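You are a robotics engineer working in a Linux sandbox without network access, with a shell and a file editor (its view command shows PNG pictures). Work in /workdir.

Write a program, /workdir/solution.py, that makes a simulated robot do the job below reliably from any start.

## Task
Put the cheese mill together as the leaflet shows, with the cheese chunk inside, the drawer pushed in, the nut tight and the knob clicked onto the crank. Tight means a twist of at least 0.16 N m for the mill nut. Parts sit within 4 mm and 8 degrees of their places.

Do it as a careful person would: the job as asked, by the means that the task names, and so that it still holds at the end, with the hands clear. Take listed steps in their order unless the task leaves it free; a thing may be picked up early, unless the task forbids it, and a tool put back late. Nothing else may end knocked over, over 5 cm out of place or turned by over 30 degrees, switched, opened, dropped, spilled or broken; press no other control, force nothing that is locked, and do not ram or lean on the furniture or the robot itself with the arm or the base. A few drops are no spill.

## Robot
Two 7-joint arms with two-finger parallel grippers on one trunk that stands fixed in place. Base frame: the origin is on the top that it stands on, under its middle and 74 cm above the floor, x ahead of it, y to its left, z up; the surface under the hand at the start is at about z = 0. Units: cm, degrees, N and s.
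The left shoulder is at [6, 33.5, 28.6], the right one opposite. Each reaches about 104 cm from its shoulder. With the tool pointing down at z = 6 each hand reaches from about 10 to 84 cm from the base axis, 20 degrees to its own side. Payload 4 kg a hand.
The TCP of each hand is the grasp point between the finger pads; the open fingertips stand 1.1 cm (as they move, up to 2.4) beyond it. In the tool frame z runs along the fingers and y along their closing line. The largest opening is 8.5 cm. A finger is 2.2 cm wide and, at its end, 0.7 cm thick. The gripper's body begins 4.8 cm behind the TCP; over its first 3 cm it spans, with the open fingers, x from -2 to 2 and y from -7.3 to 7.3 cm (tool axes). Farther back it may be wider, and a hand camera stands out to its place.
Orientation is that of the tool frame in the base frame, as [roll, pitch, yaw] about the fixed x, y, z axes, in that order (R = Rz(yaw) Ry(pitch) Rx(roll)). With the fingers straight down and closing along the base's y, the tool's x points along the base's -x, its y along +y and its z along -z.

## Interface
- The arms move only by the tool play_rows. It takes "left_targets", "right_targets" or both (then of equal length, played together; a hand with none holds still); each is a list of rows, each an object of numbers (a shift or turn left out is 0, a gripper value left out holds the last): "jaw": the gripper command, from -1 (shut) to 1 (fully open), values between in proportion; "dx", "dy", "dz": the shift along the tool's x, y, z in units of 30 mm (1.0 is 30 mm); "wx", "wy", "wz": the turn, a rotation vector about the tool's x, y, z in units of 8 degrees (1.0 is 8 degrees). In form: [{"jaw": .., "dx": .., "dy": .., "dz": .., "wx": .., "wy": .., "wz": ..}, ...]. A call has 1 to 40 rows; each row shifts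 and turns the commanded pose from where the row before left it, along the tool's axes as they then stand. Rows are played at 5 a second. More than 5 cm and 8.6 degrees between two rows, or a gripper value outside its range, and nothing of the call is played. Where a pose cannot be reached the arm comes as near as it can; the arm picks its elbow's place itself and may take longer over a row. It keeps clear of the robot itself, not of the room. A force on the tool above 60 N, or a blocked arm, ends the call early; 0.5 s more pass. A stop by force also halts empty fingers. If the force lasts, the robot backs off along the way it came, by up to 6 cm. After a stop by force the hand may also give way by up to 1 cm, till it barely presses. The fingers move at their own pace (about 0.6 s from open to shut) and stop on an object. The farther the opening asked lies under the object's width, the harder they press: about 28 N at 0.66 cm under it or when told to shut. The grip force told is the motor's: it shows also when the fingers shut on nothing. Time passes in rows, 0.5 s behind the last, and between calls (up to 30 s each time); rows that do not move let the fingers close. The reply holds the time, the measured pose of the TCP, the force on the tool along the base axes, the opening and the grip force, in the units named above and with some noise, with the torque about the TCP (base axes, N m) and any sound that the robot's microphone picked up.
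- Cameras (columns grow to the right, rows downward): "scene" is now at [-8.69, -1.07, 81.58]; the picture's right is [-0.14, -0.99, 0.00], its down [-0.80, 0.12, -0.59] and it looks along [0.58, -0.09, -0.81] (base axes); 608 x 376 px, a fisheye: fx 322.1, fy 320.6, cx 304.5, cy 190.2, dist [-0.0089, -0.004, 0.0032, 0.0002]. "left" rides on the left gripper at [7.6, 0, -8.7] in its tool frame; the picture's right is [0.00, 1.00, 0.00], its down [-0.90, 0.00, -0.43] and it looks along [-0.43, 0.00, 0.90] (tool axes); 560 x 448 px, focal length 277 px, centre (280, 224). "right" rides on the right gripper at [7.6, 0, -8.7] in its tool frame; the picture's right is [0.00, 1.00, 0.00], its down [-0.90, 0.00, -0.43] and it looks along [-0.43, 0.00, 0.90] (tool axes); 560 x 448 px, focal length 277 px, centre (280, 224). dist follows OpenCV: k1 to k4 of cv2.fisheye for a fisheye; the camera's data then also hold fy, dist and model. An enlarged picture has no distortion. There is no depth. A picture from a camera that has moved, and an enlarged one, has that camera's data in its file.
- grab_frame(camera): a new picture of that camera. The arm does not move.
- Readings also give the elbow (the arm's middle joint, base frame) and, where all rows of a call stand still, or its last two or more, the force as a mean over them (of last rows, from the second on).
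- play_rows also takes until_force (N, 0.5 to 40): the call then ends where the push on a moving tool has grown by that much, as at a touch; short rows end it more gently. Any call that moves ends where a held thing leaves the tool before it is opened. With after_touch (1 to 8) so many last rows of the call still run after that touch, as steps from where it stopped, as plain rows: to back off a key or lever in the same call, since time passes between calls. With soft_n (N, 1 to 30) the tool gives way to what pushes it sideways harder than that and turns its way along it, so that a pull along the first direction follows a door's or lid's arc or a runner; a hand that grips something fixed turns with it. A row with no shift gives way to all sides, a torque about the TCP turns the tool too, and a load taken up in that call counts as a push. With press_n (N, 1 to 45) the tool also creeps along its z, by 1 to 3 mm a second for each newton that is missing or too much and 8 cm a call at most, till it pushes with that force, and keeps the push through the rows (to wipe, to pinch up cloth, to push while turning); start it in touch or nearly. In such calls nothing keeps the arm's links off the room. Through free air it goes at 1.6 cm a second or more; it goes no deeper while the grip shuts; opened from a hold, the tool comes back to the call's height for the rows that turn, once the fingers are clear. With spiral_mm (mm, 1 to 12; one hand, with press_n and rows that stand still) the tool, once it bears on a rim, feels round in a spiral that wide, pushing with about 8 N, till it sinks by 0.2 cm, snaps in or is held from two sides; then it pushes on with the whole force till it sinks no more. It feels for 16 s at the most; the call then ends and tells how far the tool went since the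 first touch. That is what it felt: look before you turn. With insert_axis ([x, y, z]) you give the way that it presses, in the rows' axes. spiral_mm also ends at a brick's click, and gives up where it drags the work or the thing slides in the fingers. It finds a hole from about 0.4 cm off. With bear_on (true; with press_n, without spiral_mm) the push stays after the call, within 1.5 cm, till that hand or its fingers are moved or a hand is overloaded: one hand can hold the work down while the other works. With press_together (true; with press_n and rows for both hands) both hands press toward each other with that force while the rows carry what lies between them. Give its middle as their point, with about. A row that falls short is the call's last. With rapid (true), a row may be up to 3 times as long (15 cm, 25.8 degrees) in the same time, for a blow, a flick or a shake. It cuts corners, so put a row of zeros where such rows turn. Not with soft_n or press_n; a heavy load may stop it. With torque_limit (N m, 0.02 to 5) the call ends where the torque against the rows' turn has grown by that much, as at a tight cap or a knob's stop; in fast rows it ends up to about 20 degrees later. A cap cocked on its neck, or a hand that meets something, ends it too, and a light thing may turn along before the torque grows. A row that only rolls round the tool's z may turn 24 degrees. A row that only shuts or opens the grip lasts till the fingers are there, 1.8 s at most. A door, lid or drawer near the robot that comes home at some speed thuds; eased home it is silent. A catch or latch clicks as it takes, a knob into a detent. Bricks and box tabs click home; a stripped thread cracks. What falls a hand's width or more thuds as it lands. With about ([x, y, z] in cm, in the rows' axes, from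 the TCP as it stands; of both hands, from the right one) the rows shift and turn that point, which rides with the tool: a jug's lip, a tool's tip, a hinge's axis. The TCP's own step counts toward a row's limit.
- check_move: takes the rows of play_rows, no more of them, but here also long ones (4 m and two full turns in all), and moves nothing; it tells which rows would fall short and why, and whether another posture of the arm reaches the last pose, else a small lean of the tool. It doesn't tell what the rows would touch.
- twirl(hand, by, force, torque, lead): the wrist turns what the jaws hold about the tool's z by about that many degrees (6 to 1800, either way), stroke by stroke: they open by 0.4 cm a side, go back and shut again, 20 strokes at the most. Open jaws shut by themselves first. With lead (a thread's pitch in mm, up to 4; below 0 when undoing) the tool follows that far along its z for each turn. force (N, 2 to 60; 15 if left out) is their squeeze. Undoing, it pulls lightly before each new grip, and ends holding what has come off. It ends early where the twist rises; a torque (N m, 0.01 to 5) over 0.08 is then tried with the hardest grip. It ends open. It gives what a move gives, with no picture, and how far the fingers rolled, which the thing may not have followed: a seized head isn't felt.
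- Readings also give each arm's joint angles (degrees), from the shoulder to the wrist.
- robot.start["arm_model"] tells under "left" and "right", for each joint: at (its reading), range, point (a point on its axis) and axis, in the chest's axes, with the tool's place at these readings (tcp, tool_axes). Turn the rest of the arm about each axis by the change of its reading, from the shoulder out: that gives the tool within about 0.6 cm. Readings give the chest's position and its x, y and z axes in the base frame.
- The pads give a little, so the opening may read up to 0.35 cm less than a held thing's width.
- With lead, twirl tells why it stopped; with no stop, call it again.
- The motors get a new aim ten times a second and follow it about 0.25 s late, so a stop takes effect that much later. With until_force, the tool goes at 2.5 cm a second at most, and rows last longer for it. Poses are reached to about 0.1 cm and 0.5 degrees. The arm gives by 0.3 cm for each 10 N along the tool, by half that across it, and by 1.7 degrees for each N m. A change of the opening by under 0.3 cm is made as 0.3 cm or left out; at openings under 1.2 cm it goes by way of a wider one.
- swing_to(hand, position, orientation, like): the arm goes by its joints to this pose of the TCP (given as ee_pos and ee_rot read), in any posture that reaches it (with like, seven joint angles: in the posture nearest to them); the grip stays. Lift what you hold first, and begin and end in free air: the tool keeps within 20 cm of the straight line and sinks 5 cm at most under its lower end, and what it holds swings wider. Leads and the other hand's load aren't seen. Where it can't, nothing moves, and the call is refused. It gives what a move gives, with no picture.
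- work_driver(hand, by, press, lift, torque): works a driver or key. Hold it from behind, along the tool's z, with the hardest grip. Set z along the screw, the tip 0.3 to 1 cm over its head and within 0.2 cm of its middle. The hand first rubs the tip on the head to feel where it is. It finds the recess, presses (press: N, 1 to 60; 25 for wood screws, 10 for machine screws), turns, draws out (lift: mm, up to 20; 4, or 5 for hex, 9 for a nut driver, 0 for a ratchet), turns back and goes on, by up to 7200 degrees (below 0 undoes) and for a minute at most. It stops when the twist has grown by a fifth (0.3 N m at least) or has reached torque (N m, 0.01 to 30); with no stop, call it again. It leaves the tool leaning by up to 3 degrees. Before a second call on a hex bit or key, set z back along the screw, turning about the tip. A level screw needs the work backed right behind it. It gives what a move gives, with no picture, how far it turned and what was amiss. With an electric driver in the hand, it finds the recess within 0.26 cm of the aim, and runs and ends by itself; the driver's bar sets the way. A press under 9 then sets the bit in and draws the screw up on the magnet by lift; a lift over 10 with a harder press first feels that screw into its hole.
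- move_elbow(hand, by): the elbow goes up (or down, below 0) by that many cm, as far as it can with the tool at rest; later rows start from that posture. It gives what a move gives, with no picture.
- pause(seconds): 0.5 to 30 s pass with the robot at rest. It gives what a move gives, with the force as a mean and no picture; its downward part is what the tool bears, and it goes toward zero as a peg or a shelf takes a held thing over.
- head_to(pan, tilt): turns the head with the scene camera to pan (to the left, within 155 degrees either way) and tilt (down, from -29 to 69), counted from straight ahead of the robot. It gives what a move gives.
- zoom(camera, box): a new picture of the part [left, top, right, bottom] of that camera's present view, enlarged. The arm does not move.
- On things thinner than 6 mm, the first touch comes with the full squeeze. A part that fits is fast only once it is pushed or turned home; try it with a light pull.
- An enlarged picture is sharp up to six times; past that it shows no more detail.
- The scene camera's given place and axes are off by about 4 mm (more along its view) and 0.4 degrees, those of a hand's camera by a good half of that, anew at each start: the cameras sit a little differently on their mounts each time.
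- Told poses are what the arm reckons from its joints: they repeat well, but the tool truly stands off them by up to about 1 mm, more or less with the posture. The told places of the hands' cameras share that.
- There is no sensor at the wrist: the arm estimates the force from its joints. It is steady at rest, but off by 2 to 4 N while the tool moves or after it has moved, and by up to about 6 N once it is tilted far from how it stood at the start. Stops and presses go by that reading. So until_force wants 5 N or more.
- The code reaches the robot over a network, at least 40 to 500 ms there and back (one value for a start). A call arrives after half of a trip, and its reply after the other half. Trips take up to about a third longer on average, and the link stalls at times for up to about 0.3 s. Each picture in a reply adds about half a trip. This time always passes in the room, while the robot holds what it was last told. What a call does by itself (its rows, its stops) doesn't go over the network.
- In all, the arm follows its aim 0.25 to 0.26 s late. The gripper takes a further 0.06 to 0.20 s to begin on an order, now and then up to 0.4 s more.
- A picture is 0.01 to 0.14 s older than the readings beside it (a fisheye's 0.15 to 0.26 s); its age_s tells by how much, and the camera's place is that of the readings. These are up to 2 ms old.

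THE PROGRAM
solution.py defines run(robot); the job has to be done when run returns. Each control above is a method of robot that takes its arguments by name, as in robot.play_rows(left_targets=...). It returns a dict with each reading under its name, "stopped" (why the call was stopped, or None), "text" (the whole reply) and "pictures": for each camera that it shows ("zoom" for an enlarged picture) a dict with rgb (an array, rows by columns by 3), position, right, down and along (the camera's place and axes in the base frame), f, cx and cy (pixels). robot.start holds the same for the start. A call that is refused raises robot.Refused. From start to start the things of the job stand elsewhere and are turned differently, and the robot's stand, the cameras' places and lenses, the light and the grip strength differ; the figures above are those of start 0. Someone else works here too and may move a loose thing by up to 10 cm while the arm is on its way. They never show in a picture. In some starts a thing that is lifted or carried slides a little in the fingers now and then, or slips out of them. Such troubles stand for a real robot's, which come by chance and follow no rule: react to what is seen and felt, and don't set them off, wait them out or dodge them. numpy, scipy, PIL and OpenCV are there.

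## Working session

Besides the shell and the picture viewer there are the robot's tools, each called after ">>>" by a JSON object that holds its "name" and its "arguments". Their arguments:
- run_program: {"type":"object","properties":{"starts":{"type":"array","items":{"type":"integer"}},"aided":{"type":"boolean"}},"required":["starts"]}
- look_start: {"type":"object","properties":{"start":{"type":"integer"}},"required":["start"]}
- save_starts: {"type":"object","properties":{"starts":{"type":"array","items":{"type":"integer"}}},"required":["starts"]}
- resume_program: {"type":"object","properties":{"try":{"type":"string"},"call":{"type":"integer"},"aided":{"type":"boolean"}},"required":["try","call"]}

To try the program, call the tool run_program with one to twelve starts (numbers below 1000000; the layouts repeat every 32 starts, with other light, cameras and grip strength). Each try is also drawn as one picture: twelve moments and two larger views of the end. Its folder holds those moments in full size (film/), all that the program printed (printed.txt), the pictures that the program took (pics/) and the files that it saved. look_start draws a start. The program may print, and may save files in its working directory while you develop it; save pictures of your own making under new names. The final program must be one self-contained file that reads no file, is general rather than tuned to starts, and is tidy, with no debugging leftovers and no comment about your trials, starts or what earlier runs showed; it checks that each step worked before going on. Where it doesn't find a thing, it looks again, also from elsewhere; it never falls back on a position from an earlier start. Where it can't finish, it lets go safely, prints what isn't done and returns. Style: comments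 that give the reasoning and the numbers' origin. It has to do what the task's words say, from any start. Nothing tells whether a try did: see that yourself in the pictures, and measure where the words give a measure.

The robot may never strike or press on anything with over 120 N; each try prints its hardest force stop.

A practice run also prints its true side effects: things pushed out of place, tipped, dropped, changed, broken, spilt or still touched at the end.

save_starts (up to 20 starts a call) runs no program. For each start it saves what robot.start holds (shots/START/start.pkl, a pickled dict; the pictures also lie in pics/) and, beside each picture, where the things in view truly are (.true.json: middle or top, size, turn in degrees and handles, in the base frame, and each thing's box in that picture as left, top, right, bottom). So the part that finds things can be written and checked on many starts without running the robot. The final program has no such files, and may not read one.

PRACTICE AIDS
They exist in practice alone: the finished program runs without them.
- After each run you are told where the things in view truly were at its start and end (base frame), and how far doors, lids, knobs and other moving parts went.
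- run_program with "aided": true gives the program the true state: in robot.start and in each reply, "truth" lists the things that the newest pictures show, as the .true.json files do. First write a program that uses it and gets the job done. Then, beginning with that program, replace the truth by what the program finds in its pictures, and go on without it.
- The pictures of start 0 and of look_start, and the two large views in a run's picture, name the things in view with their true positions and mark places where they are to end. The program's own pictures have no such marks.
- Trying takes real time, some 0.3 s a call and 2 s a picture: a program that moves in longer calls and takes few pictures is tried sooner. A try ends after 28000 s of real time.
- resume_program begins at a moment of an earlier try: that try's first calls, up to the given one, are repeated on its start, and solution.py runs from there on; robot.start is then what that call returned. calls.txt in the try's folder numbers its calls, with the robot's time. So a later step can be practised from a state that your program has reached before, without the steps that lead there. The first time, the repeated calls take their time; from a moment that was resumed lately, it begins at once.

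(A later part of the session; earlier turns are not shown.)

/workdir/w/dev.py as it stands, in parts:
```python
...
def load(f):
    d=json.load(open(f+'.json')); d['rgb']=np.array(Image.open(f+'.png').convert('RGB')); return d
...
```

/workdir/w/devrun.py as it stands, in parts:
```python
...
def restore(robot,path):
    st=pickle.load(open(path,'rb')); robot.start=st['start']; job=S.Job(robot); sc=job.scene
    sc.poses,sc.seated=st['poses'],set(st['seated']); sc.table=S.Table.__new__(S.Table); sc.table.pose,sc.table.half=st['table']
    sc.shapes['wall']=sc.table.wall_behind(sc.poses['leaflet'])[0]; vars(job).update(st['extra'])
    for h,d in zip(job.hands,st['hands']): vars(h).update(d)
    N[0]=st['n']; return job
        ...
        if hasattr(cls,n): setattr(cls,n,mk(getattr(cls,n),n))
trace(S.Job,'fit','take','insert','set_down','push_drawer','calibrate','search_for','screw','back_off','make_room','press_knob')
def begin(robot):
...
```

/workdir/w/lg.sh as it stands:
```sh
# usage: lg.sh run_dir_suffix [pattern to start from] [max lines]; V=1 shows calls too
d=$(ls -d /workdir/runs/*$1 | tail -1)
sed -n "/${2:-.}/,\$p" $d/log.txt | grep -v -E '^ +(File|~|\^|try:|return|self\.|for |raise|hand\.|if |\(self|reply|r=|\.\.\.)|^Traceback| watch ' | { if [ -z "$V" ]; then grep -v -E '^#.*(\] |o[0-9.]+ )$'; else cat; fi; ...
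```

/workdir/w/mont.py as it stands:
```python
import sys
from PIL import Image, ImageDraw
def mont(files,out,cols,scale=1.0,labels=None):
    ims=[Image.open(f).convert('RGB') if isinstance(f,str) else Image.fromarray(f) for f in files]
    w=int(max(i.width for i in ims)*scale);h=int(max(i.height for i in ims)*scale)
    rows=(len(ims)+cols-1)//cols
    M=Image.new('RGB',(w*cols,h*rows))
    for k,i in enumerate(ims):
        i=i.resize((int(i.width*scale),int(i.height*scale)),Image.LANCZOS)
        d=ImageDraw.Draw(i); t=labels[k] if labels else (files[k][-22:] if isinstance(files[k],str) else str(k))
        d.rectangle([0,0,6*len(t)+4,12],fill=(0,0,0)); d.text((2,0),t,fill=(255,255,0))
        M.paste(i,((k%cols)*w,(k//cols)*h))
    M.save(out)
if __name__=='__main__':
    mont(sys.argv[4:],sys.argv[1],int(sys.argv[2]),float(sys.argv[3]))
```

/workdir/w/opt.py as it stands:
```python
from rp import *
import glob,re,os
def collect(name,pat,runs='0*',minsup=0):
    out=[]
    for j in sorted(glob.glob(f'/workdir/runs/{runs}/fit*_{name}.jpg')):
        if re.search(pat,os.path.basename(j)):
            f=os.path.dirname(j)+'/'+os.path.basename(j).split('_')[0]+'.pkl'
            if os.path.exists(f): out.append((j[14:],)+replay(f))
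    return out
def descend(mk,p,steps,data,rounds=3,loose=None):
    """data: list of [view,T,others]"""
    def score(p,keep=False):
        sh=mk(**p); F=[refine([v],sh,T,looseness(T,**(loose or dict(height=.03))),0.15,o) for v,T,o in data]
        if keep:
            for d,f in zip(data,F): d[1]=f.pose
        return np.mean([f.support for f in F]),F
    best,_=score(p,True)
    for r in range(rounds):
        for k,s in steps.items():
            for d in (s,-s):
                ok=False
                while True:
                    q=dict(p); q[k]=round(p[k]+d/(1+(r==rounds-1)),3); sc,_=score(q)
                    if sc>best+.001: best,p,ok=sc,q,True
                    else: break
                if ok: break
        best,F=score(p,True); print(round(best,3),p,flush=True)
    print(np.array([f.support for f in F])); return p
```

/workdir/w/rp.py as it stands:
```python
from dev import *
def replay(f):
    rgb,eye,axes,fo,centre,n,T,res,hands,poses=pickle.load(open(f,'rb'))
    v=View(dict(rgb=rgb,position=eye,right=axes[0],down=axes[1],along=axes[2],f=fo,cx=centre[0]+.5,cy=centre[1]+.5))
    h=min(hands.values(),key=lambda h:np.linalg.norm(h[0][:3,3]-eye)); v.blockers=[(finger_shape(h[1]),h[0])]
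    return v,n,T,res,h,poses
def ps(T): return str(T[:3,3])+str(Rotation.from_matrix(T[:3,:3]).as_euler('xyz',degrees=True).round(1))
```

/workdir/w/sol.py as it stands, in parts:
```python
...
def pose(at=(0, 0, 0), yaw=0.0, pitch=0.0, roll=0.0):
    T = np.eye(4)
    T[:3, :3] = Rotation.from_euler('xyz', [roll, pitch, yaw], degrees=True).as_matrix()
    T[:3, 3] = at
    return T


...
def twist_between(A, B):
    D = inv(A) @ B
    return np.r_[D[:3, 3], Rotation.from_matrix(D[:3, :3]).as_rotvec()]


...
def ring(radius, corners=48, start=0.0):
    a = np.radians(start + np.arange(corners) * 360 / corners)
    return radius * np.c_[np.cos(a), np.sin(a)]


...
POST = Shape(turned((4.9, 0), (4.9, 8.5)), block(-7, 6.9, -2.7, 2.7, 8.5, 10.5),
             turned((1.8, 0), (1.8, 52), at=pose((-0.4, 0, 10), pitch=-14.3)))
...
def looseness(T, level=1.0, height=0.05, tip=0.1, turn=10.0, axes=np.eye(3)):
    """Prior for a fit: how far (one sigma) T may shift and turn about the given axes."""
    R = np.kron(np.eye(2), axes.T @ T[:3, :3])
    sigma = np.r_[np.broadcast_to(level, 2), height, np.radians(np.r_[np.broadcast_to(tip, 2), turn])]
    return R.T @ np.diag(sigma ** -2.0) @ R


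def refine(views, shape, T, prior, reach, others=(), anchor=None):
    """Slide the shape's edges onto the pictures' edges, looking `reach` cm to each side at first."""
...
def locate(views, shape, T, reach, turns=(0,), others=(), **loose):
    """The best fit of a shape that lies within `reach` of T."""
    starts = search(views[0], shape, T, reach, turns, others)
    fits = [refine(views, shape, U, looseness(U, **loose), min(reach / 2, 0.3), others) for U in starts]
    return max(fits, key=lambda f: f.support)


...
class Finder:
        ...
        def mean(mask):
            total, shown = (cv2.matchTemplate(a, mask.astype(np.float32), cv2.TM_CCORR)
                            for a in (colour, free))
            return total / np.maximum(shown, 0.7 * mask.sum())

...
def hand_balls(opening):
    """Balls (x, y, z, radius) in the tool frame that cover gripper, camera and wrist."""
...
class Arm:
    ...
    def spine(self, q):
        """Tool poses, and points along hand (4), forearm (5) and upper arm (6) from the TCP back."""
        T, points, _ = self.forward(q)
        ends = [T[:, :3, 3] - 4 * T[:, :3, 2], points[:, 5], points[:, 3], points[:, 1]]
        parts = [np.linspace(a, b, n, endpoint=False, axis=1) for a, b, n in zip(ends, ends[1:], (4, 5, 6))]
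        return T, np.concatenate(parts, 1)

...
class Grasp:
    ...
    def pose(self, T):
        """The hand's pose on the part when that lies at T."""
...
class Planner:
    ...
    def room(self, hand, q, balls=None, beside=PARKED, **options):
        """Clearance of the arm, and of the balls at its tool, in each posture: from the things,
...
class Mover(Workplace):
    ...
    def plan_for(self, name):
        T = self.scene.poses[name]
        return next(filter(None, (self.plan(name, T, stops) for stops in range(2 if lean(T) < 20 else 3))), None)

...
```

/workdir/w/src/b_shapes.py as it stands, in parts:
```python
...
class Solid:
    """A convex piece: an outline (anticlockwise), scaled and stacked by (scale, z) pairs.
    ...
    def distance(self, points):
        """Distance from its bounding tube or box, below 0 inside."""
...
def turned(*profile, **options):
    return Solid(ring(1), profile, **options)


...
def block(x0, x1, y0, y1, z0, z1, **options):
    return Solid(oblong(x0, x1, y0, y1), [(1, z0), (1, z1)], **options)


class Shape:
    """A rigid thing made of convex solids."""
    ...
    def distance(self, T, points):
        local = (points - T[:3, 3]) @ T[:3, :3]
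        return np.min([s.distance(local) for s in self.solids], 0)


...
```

```bash
cd /workdir; for s in 0 2 7; do grep -h -E '^(check|push|pressed|.* left \[)|see_load|measure_leaf' runs/022_start$s/log.txt | sed -E 's/ \[[-0-9. ]+\] \[[-0-9. ]+\] moved/ moved/; s/-0\.0+( |\])/0\1/g' | cut -c1-110 | head -42; echo; done
```

```text
   fit6 measure_leaflet leaflet sup 0.85 seen 0.91 moved [1.44 -0.05 0.03] 0.8deg err[0.96 0.01 0.07]
   fit15 see_load disc sup 0.90 seen 0.71 moved [0.03 -0.01 -0.01] 0.4deg err[-0.05 -0.11 -0.16]
   fit16 see_load disc sup 0.87 seen 0.71 moved [-0.01 0.02 -0.01] 0.2deg err[-0.05 -0.10 -0.20]
   fit22 see_load drawer sup 0.68 seen 0.95 moved [-0.05 -0.07 0.04] 0.2deg err[0 -0.01 -0.06]
drawer left [0.05 0.05 0.06]
push left -0.04 [-0.  0. -1.]
check drawer 0.92 0.42 [-0.09  0.04  0.08] 0.9
   fit28 see_load disc sup 0.91 seen 0.71 moved [0.02 -0.06 0.01] 0.5deg err[-0.10 0.07 -0.05]
disc left [-0.02  0.05 -0.05]
check disc 0.94 0.65 [-0.11  0.1  -0.13] 0.1
   fit34 see_load cheese sup 0.95 seen 0.78 moved [0.02 -0.01 -0.04] 0.3deg err[0.01 0.01 -0.07]
cheese left [-0.02 -0.03 -0.02]
check cheese 0.96 0.89 [-0.07  0.01  0.2 ] 0.2
   fit40 see_load barrel sup 0.75 seen 0.93 moved [0.04 -0.04 -0.02] 0.5deg err[-0.04 -0.01 -0.15]
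barrel left [-0.11  0.04 -0.08]
check barrel 0.84 0.5 [ 0.15 -0.08 -0.24] 1.4
   fit49 see_load plate sup 1.00 seen 0.60 moved [-0.01 -0.03 -0.02] 0.2deg err[-0.03 0.04 -0.04]
plate left [-0.01 -0.01 -0.03]
check plate 0.94 0.7 [-0.06  0.02 -0.07] 1.1
   fit56 see_load lid sup 1.00 seen 0.75 moved [0.01 -0.02 -0.05] 0.9deg err[-0.08 0.08 0.07]
lid left [-0.01  0.08  0.08]
check lid 1.0 0.96 [-0.1   0.07  0.14] 0.2
   fit65 see_load crank sup 0.86 seen 0.86 moved [0.12 -0.11 -0.09] 2.1deg err[0.11 0.09 -0.11]
crank left [-0.03  0.03 -0.08]
check crank 0.41 0.86 [-0.2  -0.08 -0.07] 3.9
   fit71 see_load nut sup 0.74 seen 1.00 moved [0.01 0.03 -0.01] 0.3deg err[0.01 0.11 0.03]
nut left [-0.01  0.05 -0.01]
check nut 0.92 1.0 [ 0.07 -0.22  0.19] 2.0
   fit76 see_load knob sup 0.82 seen 0.83 moved [0.04 0.03 -0.15] 4.3deg err[0.21 -0.17 0.17]
   fit77 see_load knob sup 0.83 seen 0.83 moved [-0.01 -0.03 0.09] 0.4deg err[0.15 -0.16 0.04]

   fit6 measure_leaflet leaflet sup 0.73 seen 0.90 moved [1.78 0.36 0.08] 0.3deg err[1.19 0.86 0.12]
   fit14 see_load drawer sup 0.62 seen 0.39 moved [-0.02 0.05 -0.01] 0.1deg err[0.06 0 0.02]
drawer left [ 0.08 -0.01  0.07]
push left -0.02 [ 0.  0. -1.]
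check drawer 0.89 0.44 [-0.14 -0.11  0.13] 1.8
   fit25 see_load disc sup 0.91 seen 0.74 moved [0.01 0.08 -0.03] 0.9deg err[0 0.09 -0.07]
disc left [ 0.03 -0.03 -0.07]
check disc 0.89 0.73 [-0.01  0.01 -0.09] 0.1
   fit31 see_load cheese sup 0.89 seen 0.76 moved [-0.04 0.08 -0.02] 0.4deg err[-0.02 0.07 -0.11]
cheese left [ 0.05 -0.09 -0.01]
check cheese 0.97 0.89 [ 0.02 -0.09  0.1 ] 0.3
   fit41 see_load barrel sup 0.73 seen 0.90 moved [0.05 0.06 -0.03] 0.2deg err[0.08 0.08 -0.15]
barrel left [0.03 0.03 0.  ]
check barrel 0.76 0.5 [ 0.17  0.24 -0.19] 2.0
   fit48 see_load plate sup 0.96 seen 0.58 moved [-0.05 -0.06 -0.03] 0.2deg err[0.05 0.08 -0.07]
plate left [-0.01  0.01 -0.06]
check plate 0.94 0.7 [ 0.01  0.09 -0.09] 0.5
   fit54 see_load lid sup 0.96 seen 0.77 moved [0 0.02 -0.05] 0.3deg err[0.09 0.10 0.02]
lid left [ 0.01 -0.04  0.04]
check lid 0.96 0.99 [0.05 0.03 0.15] 0.1
   fit61 see_load crank sup 0.90 seen 0.42 moved [0.01 0.07 0.09] 2.4deg err[-0.02 0.19 -0.09]
crank left [-0.03  0.04  0.14]
check crank 0.74 0.69 [-0.17 -0.28 -0.03] 7.8
   fit67 see_load nut sup 0.76 seen 0.89 moved [0.01 -0.04 0.00] 0.3deg err[0.09 0.03 -0.05]
nut left [0.01 0.05 0.02]
check nut 0.91 1.0 [ 0.02 -0.03  0.05] 1.0
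   fit72 see_load knob sup 0.90 seen 0.86 moved [-0.01 -0.03 0.12] 6.5deg err[0.24 0.06 -0.02]
   fit73 see_load knob sup 0.86 seen 0.86 moved [0.04 0.03 0.04] 0.2deg err[0.23 0.15 0.05]
   fit78 see_load knob sup 0.98 seen 0.77 moved [0.02 -0.10 0.06] 0.3deg err[0.06 -0.11 0.12]
knob left [ 0.04 -0.08  0.08]
pressed 15 [ 0.08 -0.13 -0.2 ]
check knob 0.97 1.0 [-0.14 -0.22 -0.04] 1.7

   fit6 measure_leaflet leaflet sup 0.92 seen 0.96 moved [-0.25 -0.07 0.04] 0.3deg err[0.72 -0.06 0.05]
   fit14 see_load drawer sup 0.67 seen 0.95 moved [-0.04 0.04 0.01] 0.3deg err[-0.06 0.15 -0.03]
drawer left [ 0.02 -0.01  0.03]
push left -0.05 [ 0.  0. -1.]
check drawer 0.88 0.44 [-0.1  -0.09  0.09] 1.0
   fit22 see_load disc sup 0.92 seen 0.74 moved [0.09 0.03 0.02] 0.4deg err[-0.02 0.17 0]
disc left [0.02 0.01 0.19]
check disc 0.93 0.66 [-0.05  0.08 -0.07] 0.2
   fit28 see_load cheese sup 0.97 seen 0.77 moved [0.02 -0.03 -0.04] 0.9deg err[0.02 0.10 -0.11]
cheese left [-0.01 -0.02 -0.05]
check cheese 0.99 0.91 [-0.03  0.04  0.1 ] 0.2
   fit34 see_load barrel sup 0.67 seen 0.93 moved [0.07 0.05 -0.03] 0.3deg err[0.01 0.12 -0.15]
barrel left [ 0.04 -0.01  0.07]
check barrel 0.8 0.6 [-0.01  0.05 -0.06] 0.4
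   fit43 see_load plate sup 0.98 seen 0.60 moved [-0.04 0.08 -0.01] 0.3deg err[0 0.14 -0.01]
plate left [ 0.04 -0.    0.01]
check plate 0.92 0.7 [ 0.06  0.05 -0.07] 0.9
   fit58 see_load lid sup 0.99 seen 0.78 moved [0.04 0.03 -0.04] 0.7deg err[-0.08 0.10 0.08]
lid left [ 0.01 -0.05  0.08]
check lid 1.0 1.0 [-0.02  0.02  0.16] 0.1
   fit64 see_load crank sup 0.89 seen 0.41 moved [-0.03 0.10 0.14] 5.3deg err[-0.07 0.34 0.04]
crank left [-0.04  0.02  0.22]
check crank 0.84 0.63 [-0.02  0.02  0.26] 2.8
   fit74 see_load nut sup 0.74 seen 1.00 moved [0.03 -0.06 -0.01] 0.3deg err[0.08 -0.10 0.03]
nut left [ 0.1  -0.06 -0.05]
check nut 0.93 1.0 [-0.08 -0.06  0.11] 1.3
```

```bash
cd /workdir; W=170 sh w/lg.sh 022_start0 '== knob' 30; echo; W=170 sh w/lg.sh 022_start7 '== knob' 12; echo; W=200 sh w/lg.sh 022_start1 '== drawer' 40 | grep -v swing_to
```

```text
== knob at call 293 cpu 32
> fit knob
> take knob left w2.5 tilt 0 slant 0 seat False
   fit74 inspect knob sup 0.66 seen 1.00 [35.49 -14.12 1.47] [176.0 85.0 130.3] moved [0.05 0.02 0.01] 2.7deg err[0.07 -0.03 0.03]
   fit75 inspect knob sup 0.65 seen 1.00 [35.58 -14.17 1.46] [178.6 85.0 133.3] moved [0.09 -0.05 0] 0.3deg err[0.17 -0.07 0.03]
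> set_down left 
   fit76 see_load knob sup 0.82 seen 0.83 [31.97 -20.91 15.29] [158.7 89.1 115.6] moved [0.04 0.03 -0.15] 4.3deg err[0.21 -0.17 0.17]
   fit77 see_load knob sup 0.83 seen 0.83 [32.01 -20.91 3.07] [177.0 85.2 134.3] moved [-0.01 -0.03 0.09] 0.4deg err[0.15 -0.16 0.04]
> take knob right w2.5 tilt 60 slant 0 seat False
   fit79 inspect knob sup 0.48 seen 1.00 [31.56 -20.16 1.48] [171.2 84.9 132.3] moved [0.06 -0.02 -0.01] 0.8deg err[0.06 -0.03 0.14]
< False
> search_for knob
> take knob right w2.5 tilt 60 slant 0 seat False
   fit81 inspect knob sup 0.48 seen 1.00 [31.55 -20.13 1.46] [176.7 85.0 137.8] moved [0.02 0.01 0] 0.8deg err[0.05 0 0.13]
< False
> search_for knob
> take knob right w2.5 tilt 60 slant 0 seat False
   fit83 inspect knob sup 0.49 seen 1.00 [31.53 -20.16 1.46] [180.0 85.0 141.0] moved [-0.01 -0.08 0] 2.5deg err[0.03 -0.03 0.13]
< False
> search_for knob
> take knob right w2.5 tilt 60 slant 0 seat False
   fit85 inspect knob sup 0.42 seen 1.00 [31.39 -20.03 1.46] [179.7 85.0 140.8] moved [-0.06 -0.04 0] 2.3deg err[-0.10 0.10 0.13]
< False
> search_for knob
> take knob right w2.5 tilt 60 slant 0 seat False
   fit87 inspect knob sup 0.42 seen 1.00 [31.41 -20.06 1.47] [178.2 85.0 139.2] moved [-0.07 0.04 0] 0.7deg err[-0.09 0.07 0.13]
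< False
> search_for knob
> take knob right w2.5 tilt 60 slant 0 seat False
   fit89 inspect knob sup 0.47 seen 1.00 [31.39 -20.04 1.46] [173.8 85.0 135.2] moved [-0.10 0 0] 1.9deg err[-0.11 0.10 0.13]

== knob at call 275 cpu 35
> fit knob
> take knob left w2.5 tilt 0 slant 0 seat False
#277 swing_to REFUSED it found no way there; nothing moved
#279 swing_to REFUSED it found no way there; nothing moved
#281 swing_to REFUSED it found no way there; nothing moved
#283 swing_to REFUSED it found no way there; nothing moved
#285 swing_to REFUSED it found no way there; nothing moved
!! Trouble in take : there is no free way for the left arm
> back_off left
> take knob left w2.5 tilt 0 slant 0 seat False
#287 swing_to REFUSED it found no way there; nothing moved

== drawer at call 12 cpu 15
> fit drawer
> take drawer right w5.8 tilt 0 slant 0 seat True
> calibrate right
   fit7 calibrate mill sup 0.88 seen 1.00 [33.26 4.77 0.64] [0 0 -179.8] moved [-0.43 0.14 0.63] 0.8deg
   fit8 calibrate mill sup 0.86 seen 1.00 [33.22 5.29 0.67] [-0.1 -0.2 -179.8] moved [-0.48 0.67 0.65] 0.9deg
   fit9 calibrate mill sup 0.82 seen 1.00 [32.71 5.23 0.67] [0.0 -0.2 -179.8] moved [-0.98 0.61 0.66] 0.8deg
   mount [0.23 -0.05 0.68 0.02 0.09 0.01] mill [32.99 5.00 0.01] [0.0 -0.1 -179.8]
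   fit13 inspect drawer sup 0.78 seen 1.00 [13.19 -0.58 -0.01] [0.0 0 26.7] moved [0.01 0 -0.02] 0.1deg err[0 -0.02 -0.03]
   fit14 inspect drawer sup 0.71 seen 1.00 [13.19 -0.56 -0.05] [0.0 0 26.6] moved [0.01 0.02 -0.04] 0.1deg err[0.00 0 -0.07]
> insert right
!! Trouble in insert : the drawer slipped out of the fingers
> back_off right
> search_for drawer
> take drawer right w5.8 tilt 0 slant 0 seat True
   fit20 inspect drawer sup 0.21 seen 1.00 [18.69 5.18 0] [0 0 101.3] moved [0.97 0.38 0] 2.9deg err[0.99 0.08 -1.22]
< False
> search_for drawer
> take drawer right w5.8 tilt 0 slant 0 seat True
   fit32 inspect drawer sup 0.26 seen 1.00 [18.67 4.14 0.01] [0.0 0 100.0] moved [-0.91 0.99 0.01] 2.4deg err[0.99 -0.95 -1.21]
< False
> search_for drawer
> take drawer right w5.8 tilt 0 slant 0 seat True
   fit37 inspect drawer sup 0.22 seen 1.00 [16.75 5.30 0] [0 0 -79.9] moved [-0.70 1.01 0] 5.6deg err[-0.57 -1.81 -1.22]
< False
> search_for drawer
> take drawer left w5.8 tilt 0 slant 0 seat True
> calibrate left
   fit46 calibrate mill sup 0.91 seen 1.00 [32.81 5.19 0.10] [0.2 -0.3 -179.9] moved [-0.17 0.19 0.09] 0.3deg
   fit47 calibrate mill sup 0.83 seen 1.00 [32.83 5.00 0.05] [0.1 -0.1 -179.9] moved [-0.16 0 0.04] 0.1deg
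   fit48 calibrate mill sup 0.89 seen 1.00 [33.07 5.02 0.04] [-0.2 -0.1 -179.9] moved [0.08 0.02 0.03] 0.2deg
   mount [-0.07 -0.21 0 -0.17 -0.08 -0.04] mill [32.94 5.11 0] [0.0 -0.2 -179.9]
   fit52 inspect drawer sup 0.18 seen 1.00 [20.49 2.52 0] [0 0 90.1] moved [1.03 -1.36 0] 169.2deg err[2.99 -2.56 -1.22]
< False
> search_for drawer
> take drawer left w5.8 tilt 0 slant 0 seat True
   fit64 inspect drawer sup 0.20 seen 1.00 [20.44 2.24 0] [0 0 90.5] moved [1.04 -1.65 0] 169.8deg err[2.93 -2.84 -1.22]
< False
> search_for drawer
```

```bash
cd /workdir; python3 w/mont.py /tmp/m.png 3 0.75 runs/022_start0/fit079*.jpg runs/022_start0/fit075*.jpg runs/022_start2/fit006*.jpg runs/022_start7/fit064*.jpg runs/022_start2/fit062*.jpg runs/022_start1/fit020*.jpg; V=1 W=200 sh w/lg.sh 022_start7 '== knob' 9; V=1 W=260 sh w/lg.sh 022_start1 'fit14 ' 14 | tail -9
```

```text
== knob at call 275 cpu 35
> fit knob
> take knob left w2.5 tilt 0 slant 0 seat False
#276 t656 l jaw-0.11  [32.95 0.04 24.48] [-179.9 1.0 177.7] F[-2 3 1] o3.76 
#277 swing_to REFUSED it found no way there; nothing moved
#278 t660 l swing_to  [20.70 -12.70 19.45] [172.8 -6.7 -114.6] F[1 2 1] o3.76 q[42 35 -39 88 13 63 34] 
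#279 swing_to REFUSED it found no way there; nothing moved
#280 t663 l swing_to  [36.10 -5.48 24.16] [-175.2 0 -73.3] F[-2 2 1] o3.76 q[38 29 -26 84 18 70 6] 
#281 swing_to REFUSED it found no way there; nothing moved
#32 t82 r 6r  [13.32 -0.53 17.07] [180.0 0.2 26.6] F[2 -1 -1] o5.8 
> insert right
#33 t90 r swing_to  [21.15 4.04 17.95] [-179.7 -0.3 149.7] F[0 0 0] o0.04 q[64 21 -4 106 2 53 81] heard: thud | stopped (right hand): the held thing left the tool; the commanded pose is now the measured one
!! Trouble in insert : the drawer slipped out of the fingers
> back_off right
> search_for drawer
#34 t95 r swing_to  [37.27 -26.34 68.74] [171.9 -54.3 12.5] F[0 -1 2] o0.0 q[-3 -25 -11 75 1 75 -1] 
#39 t102 r jaw1.00  [37.29 -26.31 68.70] [171.9 -54.2 12.6] F[0 -1 2] o8.53 
#40 t106 r swing_to  [31.45 18.15 28.87] [-179.9 -24.9 60.1] F[2 -0 0] o8.53 q[64 20 -0 90 2 44 -6] 
```

View /tmp/m.png

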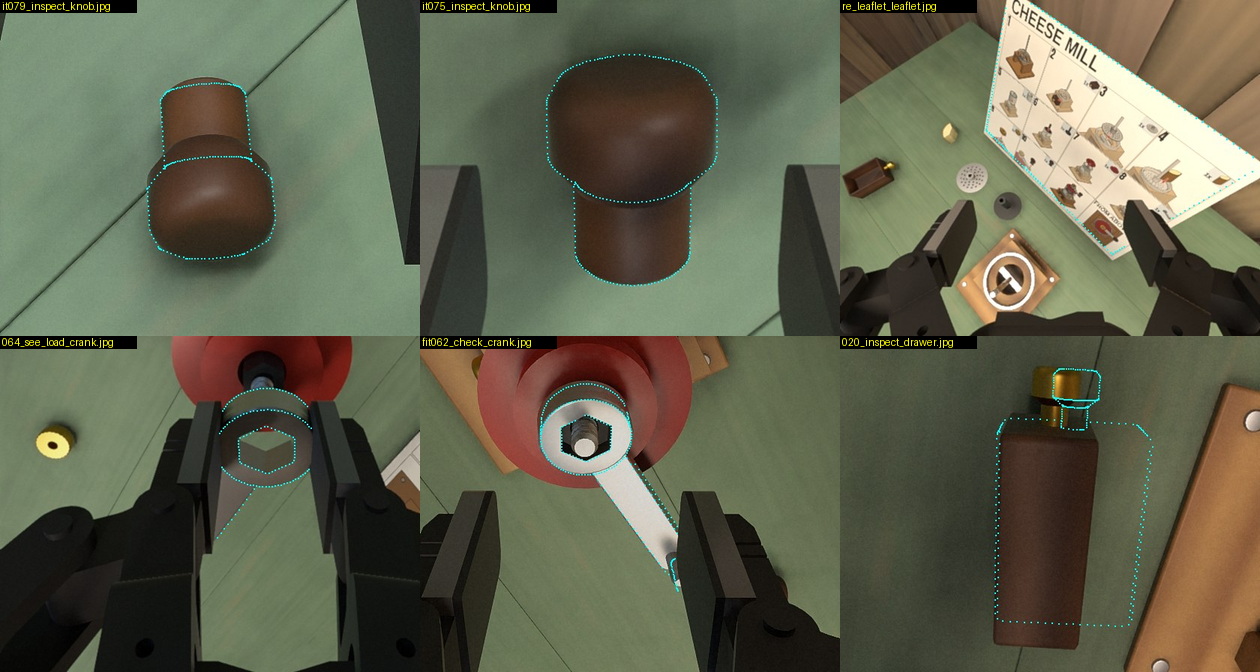

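```bash
cd /workdir/w; cat > t25.py <<'E'
from dev import *
import devrun
class R: pass
def state(path):
    r=R(); r.Refused=Exception; return devrun.restore(r,path)
if __name__=='__main__':
    W=state('/workdir/runs/022_start7/state_knob.pkl'); sc=W.scene
    p=W.plan_for('knob'); h=p.hand; print(h.side,p.posture.round(),h.q.round(),p.grasp.tilt)
    q=np.linspace(h.q,p.posture,8); B=hand_balls(3.8)
    for o in sc.poses:
        r=W.planner.room(h,q,B,skip=[k for k in sc.poses if k!=o])
        if r.min()<4: print(o,r)
    T,sp=h.arm.spine(q[-1:]); print(T[0]); print(sp[0].T); print(POST.distance(np.eye(4),sp[0]))
E
python3 t25.py; grep -h REFUSED ../runs/0[12]*/log.txt | cut -d' ' -f2- | sort | uniq -c
```

```text
left [ 81.  35. -18.  87.  12.  60. -21.] [ 13.  30. -58.  94.  28.  71. 105.] 0
post [4.   4.   4.   4.   4.   4.   2.38 0.2 ]
head [4.   4.   4.   4.   4.   4.   2.38 0.2 ]
left foot [4.   4.   4.   4.   4.   4.   2.38 0.2 ]
right foot [4.   4.   4.   4.   4.   4.   1.77 0.2 ]
mill [4.   4.   4.   4.   4.   4.   2.38 0.2 ]
leaflet [4.   4.   4.   4.   4.   4.   2.38 0.2 ]
wall [4.   4.   4.   4.   4.   4.   2.38 0.2 ]
knob [4.   4.   4.   4.   4.   4.   2.38 0.2 ]
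drawer [4.   4.   4.   4.   4.   4.   2.38 0.2 ]
disc [4.   4.   4.   4.   4.   4.   2.38 0.2 ]
cheese [4.   4.   4.   4.   4.   4.   2.38 0.2 ]
barrel [4.   4.   4.   4.   4.   4.   2.38 0.2 ]
plate [4.   4.   4.   4.   4.   4.   2.38 0.2 ]
lid [4.   4.   4.   4.   4.   4.   2.38 0.2 ]
crank [4.   4.   4.   4.   4.   4.   2.38 0.2 ]
nut [4.   3.98 4.   4.   4.   4.   2.38 0.2 ]
[[  0.15  -0.99  -0.     4.26]
 [ -0.99  -0.15  -0.   -17.18]
 [ -0.    -0.    -1.    16.63]
 [  0.     0.     0.     1.  ]]
[[  4.26   4.26   4.27   4.27   4.28   5.52   6.77   8.01   9.26  10.5    9.84   9.17   8.51   7.84   7.18]
 [-17.18 -17.18 -17.18 -17.18 -17.18 -11.85  -6.53  -1.21   4.11   9.43  13.38  17.33  21.27  25.22  29.16]
 [ 20.63  27.37  34.11  40.85  47.58  50.69  53.8   56.91  60.02  63.12  57.37  51.61  45.85  40.09  34.33]]
[16.8  17.51 18.32 19.24 20.24 17.95 17.13 17.98 20.3  23.69 23.62 24.32 25.74 27.76 30.28]
     53 swing_to REFUSED it found no way there; nothing moved
```

```bash
cd /workdir/w; cat > t26.py <<'E'
from opt import *
import json
print([t for t in json.load(open(glob.glob('/workdir/shots/2/pics/*scene.true.json')[0] if glob.glob('/workdir/shots/2/pics/*scene.true.json') else glob.glob('/workdir/shots/2/**/*scene*.true.json',recursive=True)[0])) if 'leaf' in str(t)] )
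D=collect('leaflet','measure','0[12]*')
def mk(L,w,p,z): return Shape(block(-0.2, 0, -w, w, 0, L, at=pose((0,0,z),pitch=p)), block(-19.3, 0, -w, w, 0, 0.2))
data=[[v,res,[]] for _,v,n,T,res,h,poses in D]; print(len(data))
import opt
def descend2(mk,p,steps,data):
    def score(p):
        sh=mk(**p); F=[locate([v],sh,T,1.5,level=3) for v,T,o in data]; return np.mean([f.support for f in F]),F
    best,F=score(p); print(best)
    for r in range(2):
      for k,s in steps.items():
        for d in (s,-s):
            while True:
                q=dict(p); q[k]=round(p[k]+d,3); sc,G=score(q)
                if sc>best+.002: best,p,F=sc,q,G
                else: break
      print(best,p)
    for f,d in zip(F,data): print(round(f.support,2),(inv(d[1])@f.pose)[:3,3])
descend2(mk,dict(L=30,w=21,p=-28.5,z=0),dict(p=1,L=.4,w=.25),data[::2])
E
python3 t26.py 2>&1 | cut -c1-400
```

```text
[]
Traceback (most recent call last):
  File "/workdir/w/t26.py", line 4, in <module>
    D=collect('leaflet','measure','0[12]*')
  File "/workdir/w/opt.py", line 8, in collect
    if os.path.exists(f): out.append((j[14:],)+replay(f))
                                               ~~~~~~^^^
  File "/workdir/w/rp.py", line 5, in replay
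    h=min(hands.values(),key=lambda h:np.linalg.norm(h[0][:3,3]-eye)); v.blockers=[(finger_shape(h[1]),h[0])]
          ^^^^^^^^^^^^
AttributeError: 'NoneType' object has no attribute 'values'
```

```bash
cd /workdir/w; sed -i 's/    h=min(hands.values(),key=lambda h:np.linalg.norm(h\[0\]\[:3,3\]-eye)); v.blockers=\[(finger_shape(h\[1\]),h\[0\])\]/    if not hands:\n        C=np.eye(4); C[:3]=np.c_[axes.T,eye]; hands={0:(C@inv(CAMERA),8.5)}\n&/' rp.py; sed -i "s/^trace(S.Job,'fit',/trace(S.Job,'measure_leaflet','identify','fit',/" devrun.py; sed -i '3d' t26.py; grep -h -A12 -i leaflet $(find ../shots/2 -name '*scene*.true.json' | head -1) | tr -d ' \n' | grep -o '"name":"leaflet.\{0,200\}'; python3 t26.py 2>&1 | cut -c1-400
```

```text
"name":"leaflet","centre":[58.8,8.4,13.3],"size":[42.0,19.3,26.5],"yaw":-91.0,"tilt":0,"foot_top_z":[0.0,26.5],"box":[162,129,312,243]}]}
12
0.8283725492541615
0.9598312973439121 {'L': 30.4, 'w': 21, 'p': -30.5, 'z': 0}
0.9598312973439121 {'L': 30.4, 'w': 21, 'p': -30.5, 'z': 0}
0.97 [ 0.64 -0.84 -0.11]
0.98 [ 0.73 -0.2   0.03]
0.87 [-0.75  0.55 -0.02]
0.98 [ 0.72 -0.22  0.03]
0.98 [ 0.83 -0.04 -0.04]
0.98 [0.94 1.12 0.02]
```

```bash
cd /workdir/w; cat > t27.py <<'E'
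from opt import *
def mk(hub,hole,aw,top,hh,c):
    return Shape(turned((hub-c,0),(hub, c), (hub, hh-c),(hub-c,hh), holes=[ring(hole, 6, 30)]),
       Solid([(1.25, -aw), (7.45, -aw), (7.85, -.4), (8, 0), (7.85, .4), (7.45, aw),(1.25, aw)], [(1, 0), (1, top)]),
       turned((.27, top), (.27, 1.82), (.21, 1.9), at=pose((7.15, 0, 0))))
D=collect('crank','see_load','02*')
data=[]
for j,v,n,T,res,h,poses in D:
    sh=SHAPES['crank']
    a=refine([v], sh, T, looseness(T, level=0.1, height=0.05, tip=0.5, turn=3), 0.25)
    print(j,round(a.support,2),twist_between(T,a.pose)*[1,1,1,57,57,57],twist_between(T,res)*[1,1,1,57,57,57]); data.append([v,T,[]])
data+=[[v,res,[]] for _,v,n,T,res,h,poses in collect('crank','inspect','02*')[1::2]]
descend(mk,dict(hub=1.45,hole=.91,aw=.64,top=.6,hh=1.,c=.02),dict(hub=.02,hole=.02,hh=.04,aw=.02,top=.05,c=.02),data)
def mk2(x,y,h): return Shape(block(-x,x,-y,y,h-.3,h,opaque=False),SHAPES['drawer'].solids[0])
D=collect('drawer','inspect','02*')
for x,y in ((3.5,2.45),(3.55,2.5),(3.6,2.55),(3.65,2.6),(3.7,2.65)):
    sh=Shape(block(-x,x,-y,y,3.06,3.36,opaque=False)); out=[]
    for j,v,n,T,res,h,poses in D:
        v.blockers=v.blockers[:1]+[(Shape(block(-3.9,3.9,-2.85,2.85,0,3.33)),res)]
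        out.append(refine([v],sh,res,looseness(res,.01,.01,.01,.1),.1).support)
    print(x,y,np.array(out))
E
python3 t27.py 2>&1 | cut -c1-200
```

```text
/workdir/w/sol.py:136: RuntimeWarning: invalid value encountered in divide
  self.lengths = (length / count)[i]
020_start19/fit006_see_load_crank.jpg 0.8 [-0.03 -0.    0.    0.11  0.12 -0.72] [-0.16  0.08  0.18  1.62  1.2  -1.21]
020_start19/fit007_see_load_crank.jpg 0.83 [-0.04 -0.   -0.03  0.06  0.1  -0.02] [-0.06  0.01 -0.    0.02 -0.04  0.1 ]
020_start19/fit009_see_load_crank.jpg 0.84 [ 0.08 -0.04 -0.02  0.06  0.15 -0.09] [ 0.06 -0.03  0.    0.12  0.08 -0.19]
022_start0/fit065_see_load_crank.jpg 0.38 [ 0.11  0.13 -0.04  0.04  0.02  0.24] [ 0.11  0.12 -0.09  0.16 -0.64  1.96]
022_start2/fit061_see_load_crank.jpg 0.76 [ 0.01 -0.03  0.01  0.15  0.09 -0.73] [-0.08  0.01  0.09  1.18  1.57 -1.39]
022_start7/fit064_see_load_crank.jpg 0.75 [ 0.02  0.04  0.   -0.17  0.29 -0.28] [-0.1  -0.03  0.14 -3.01  4.03  1.45]
0.806 {'hub': 1.45, 'hole': 0.91, 'aw': 0.66, 'top': 0.6, 'hh': 1.04, 'c': 0.02}
0.811 {'hub': 1.45, 'hole': 0.91, 'aw': 0.66, 'top': 0.55, 'hh': 1.04, 'c': 0.02}
0.826 {'hub': 1.44, 'hole': 0.9, 'aw': 0.66, 'top': 0.575, 'hh': 1.04, 'c': 0.02}
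[0.98 0.89 0.95 0.39 0.96 0.83 0.88 0.64 0.87 0.87]
3.5 2.45 [0.14 0.09 0.2  0.2  0.09 0.03 0.02 0.01 0.   0.04 0.04 0.24 0.24 0.14 0.3 ]
3.55 2.5 [0.04 0.23 0.09 0.26 0.08 0.03 0.02 0.01 0.01 0.01 0.03 0.24 0.3  0.04 0.25]
3.6 2.55 [0.07 0.38 0.48 0.27 0.09 0.02 0.02 0.03 0.03 0.03 0.07 0.59 0.58 0.28 0.23]
3.65 2.6 [0.95 0.57 0.91 0.39 0.08 0.02 0.13 0.   0.01 0.01 0.1  0.88 0.65 0.93 0.48]
3.7 2.65 [0.37 0.73 0.5  0.49 0.15 0.08 0.05 0.01 0.   0.04 0.06 0.46 0.54 0.2  0.4 ]
```

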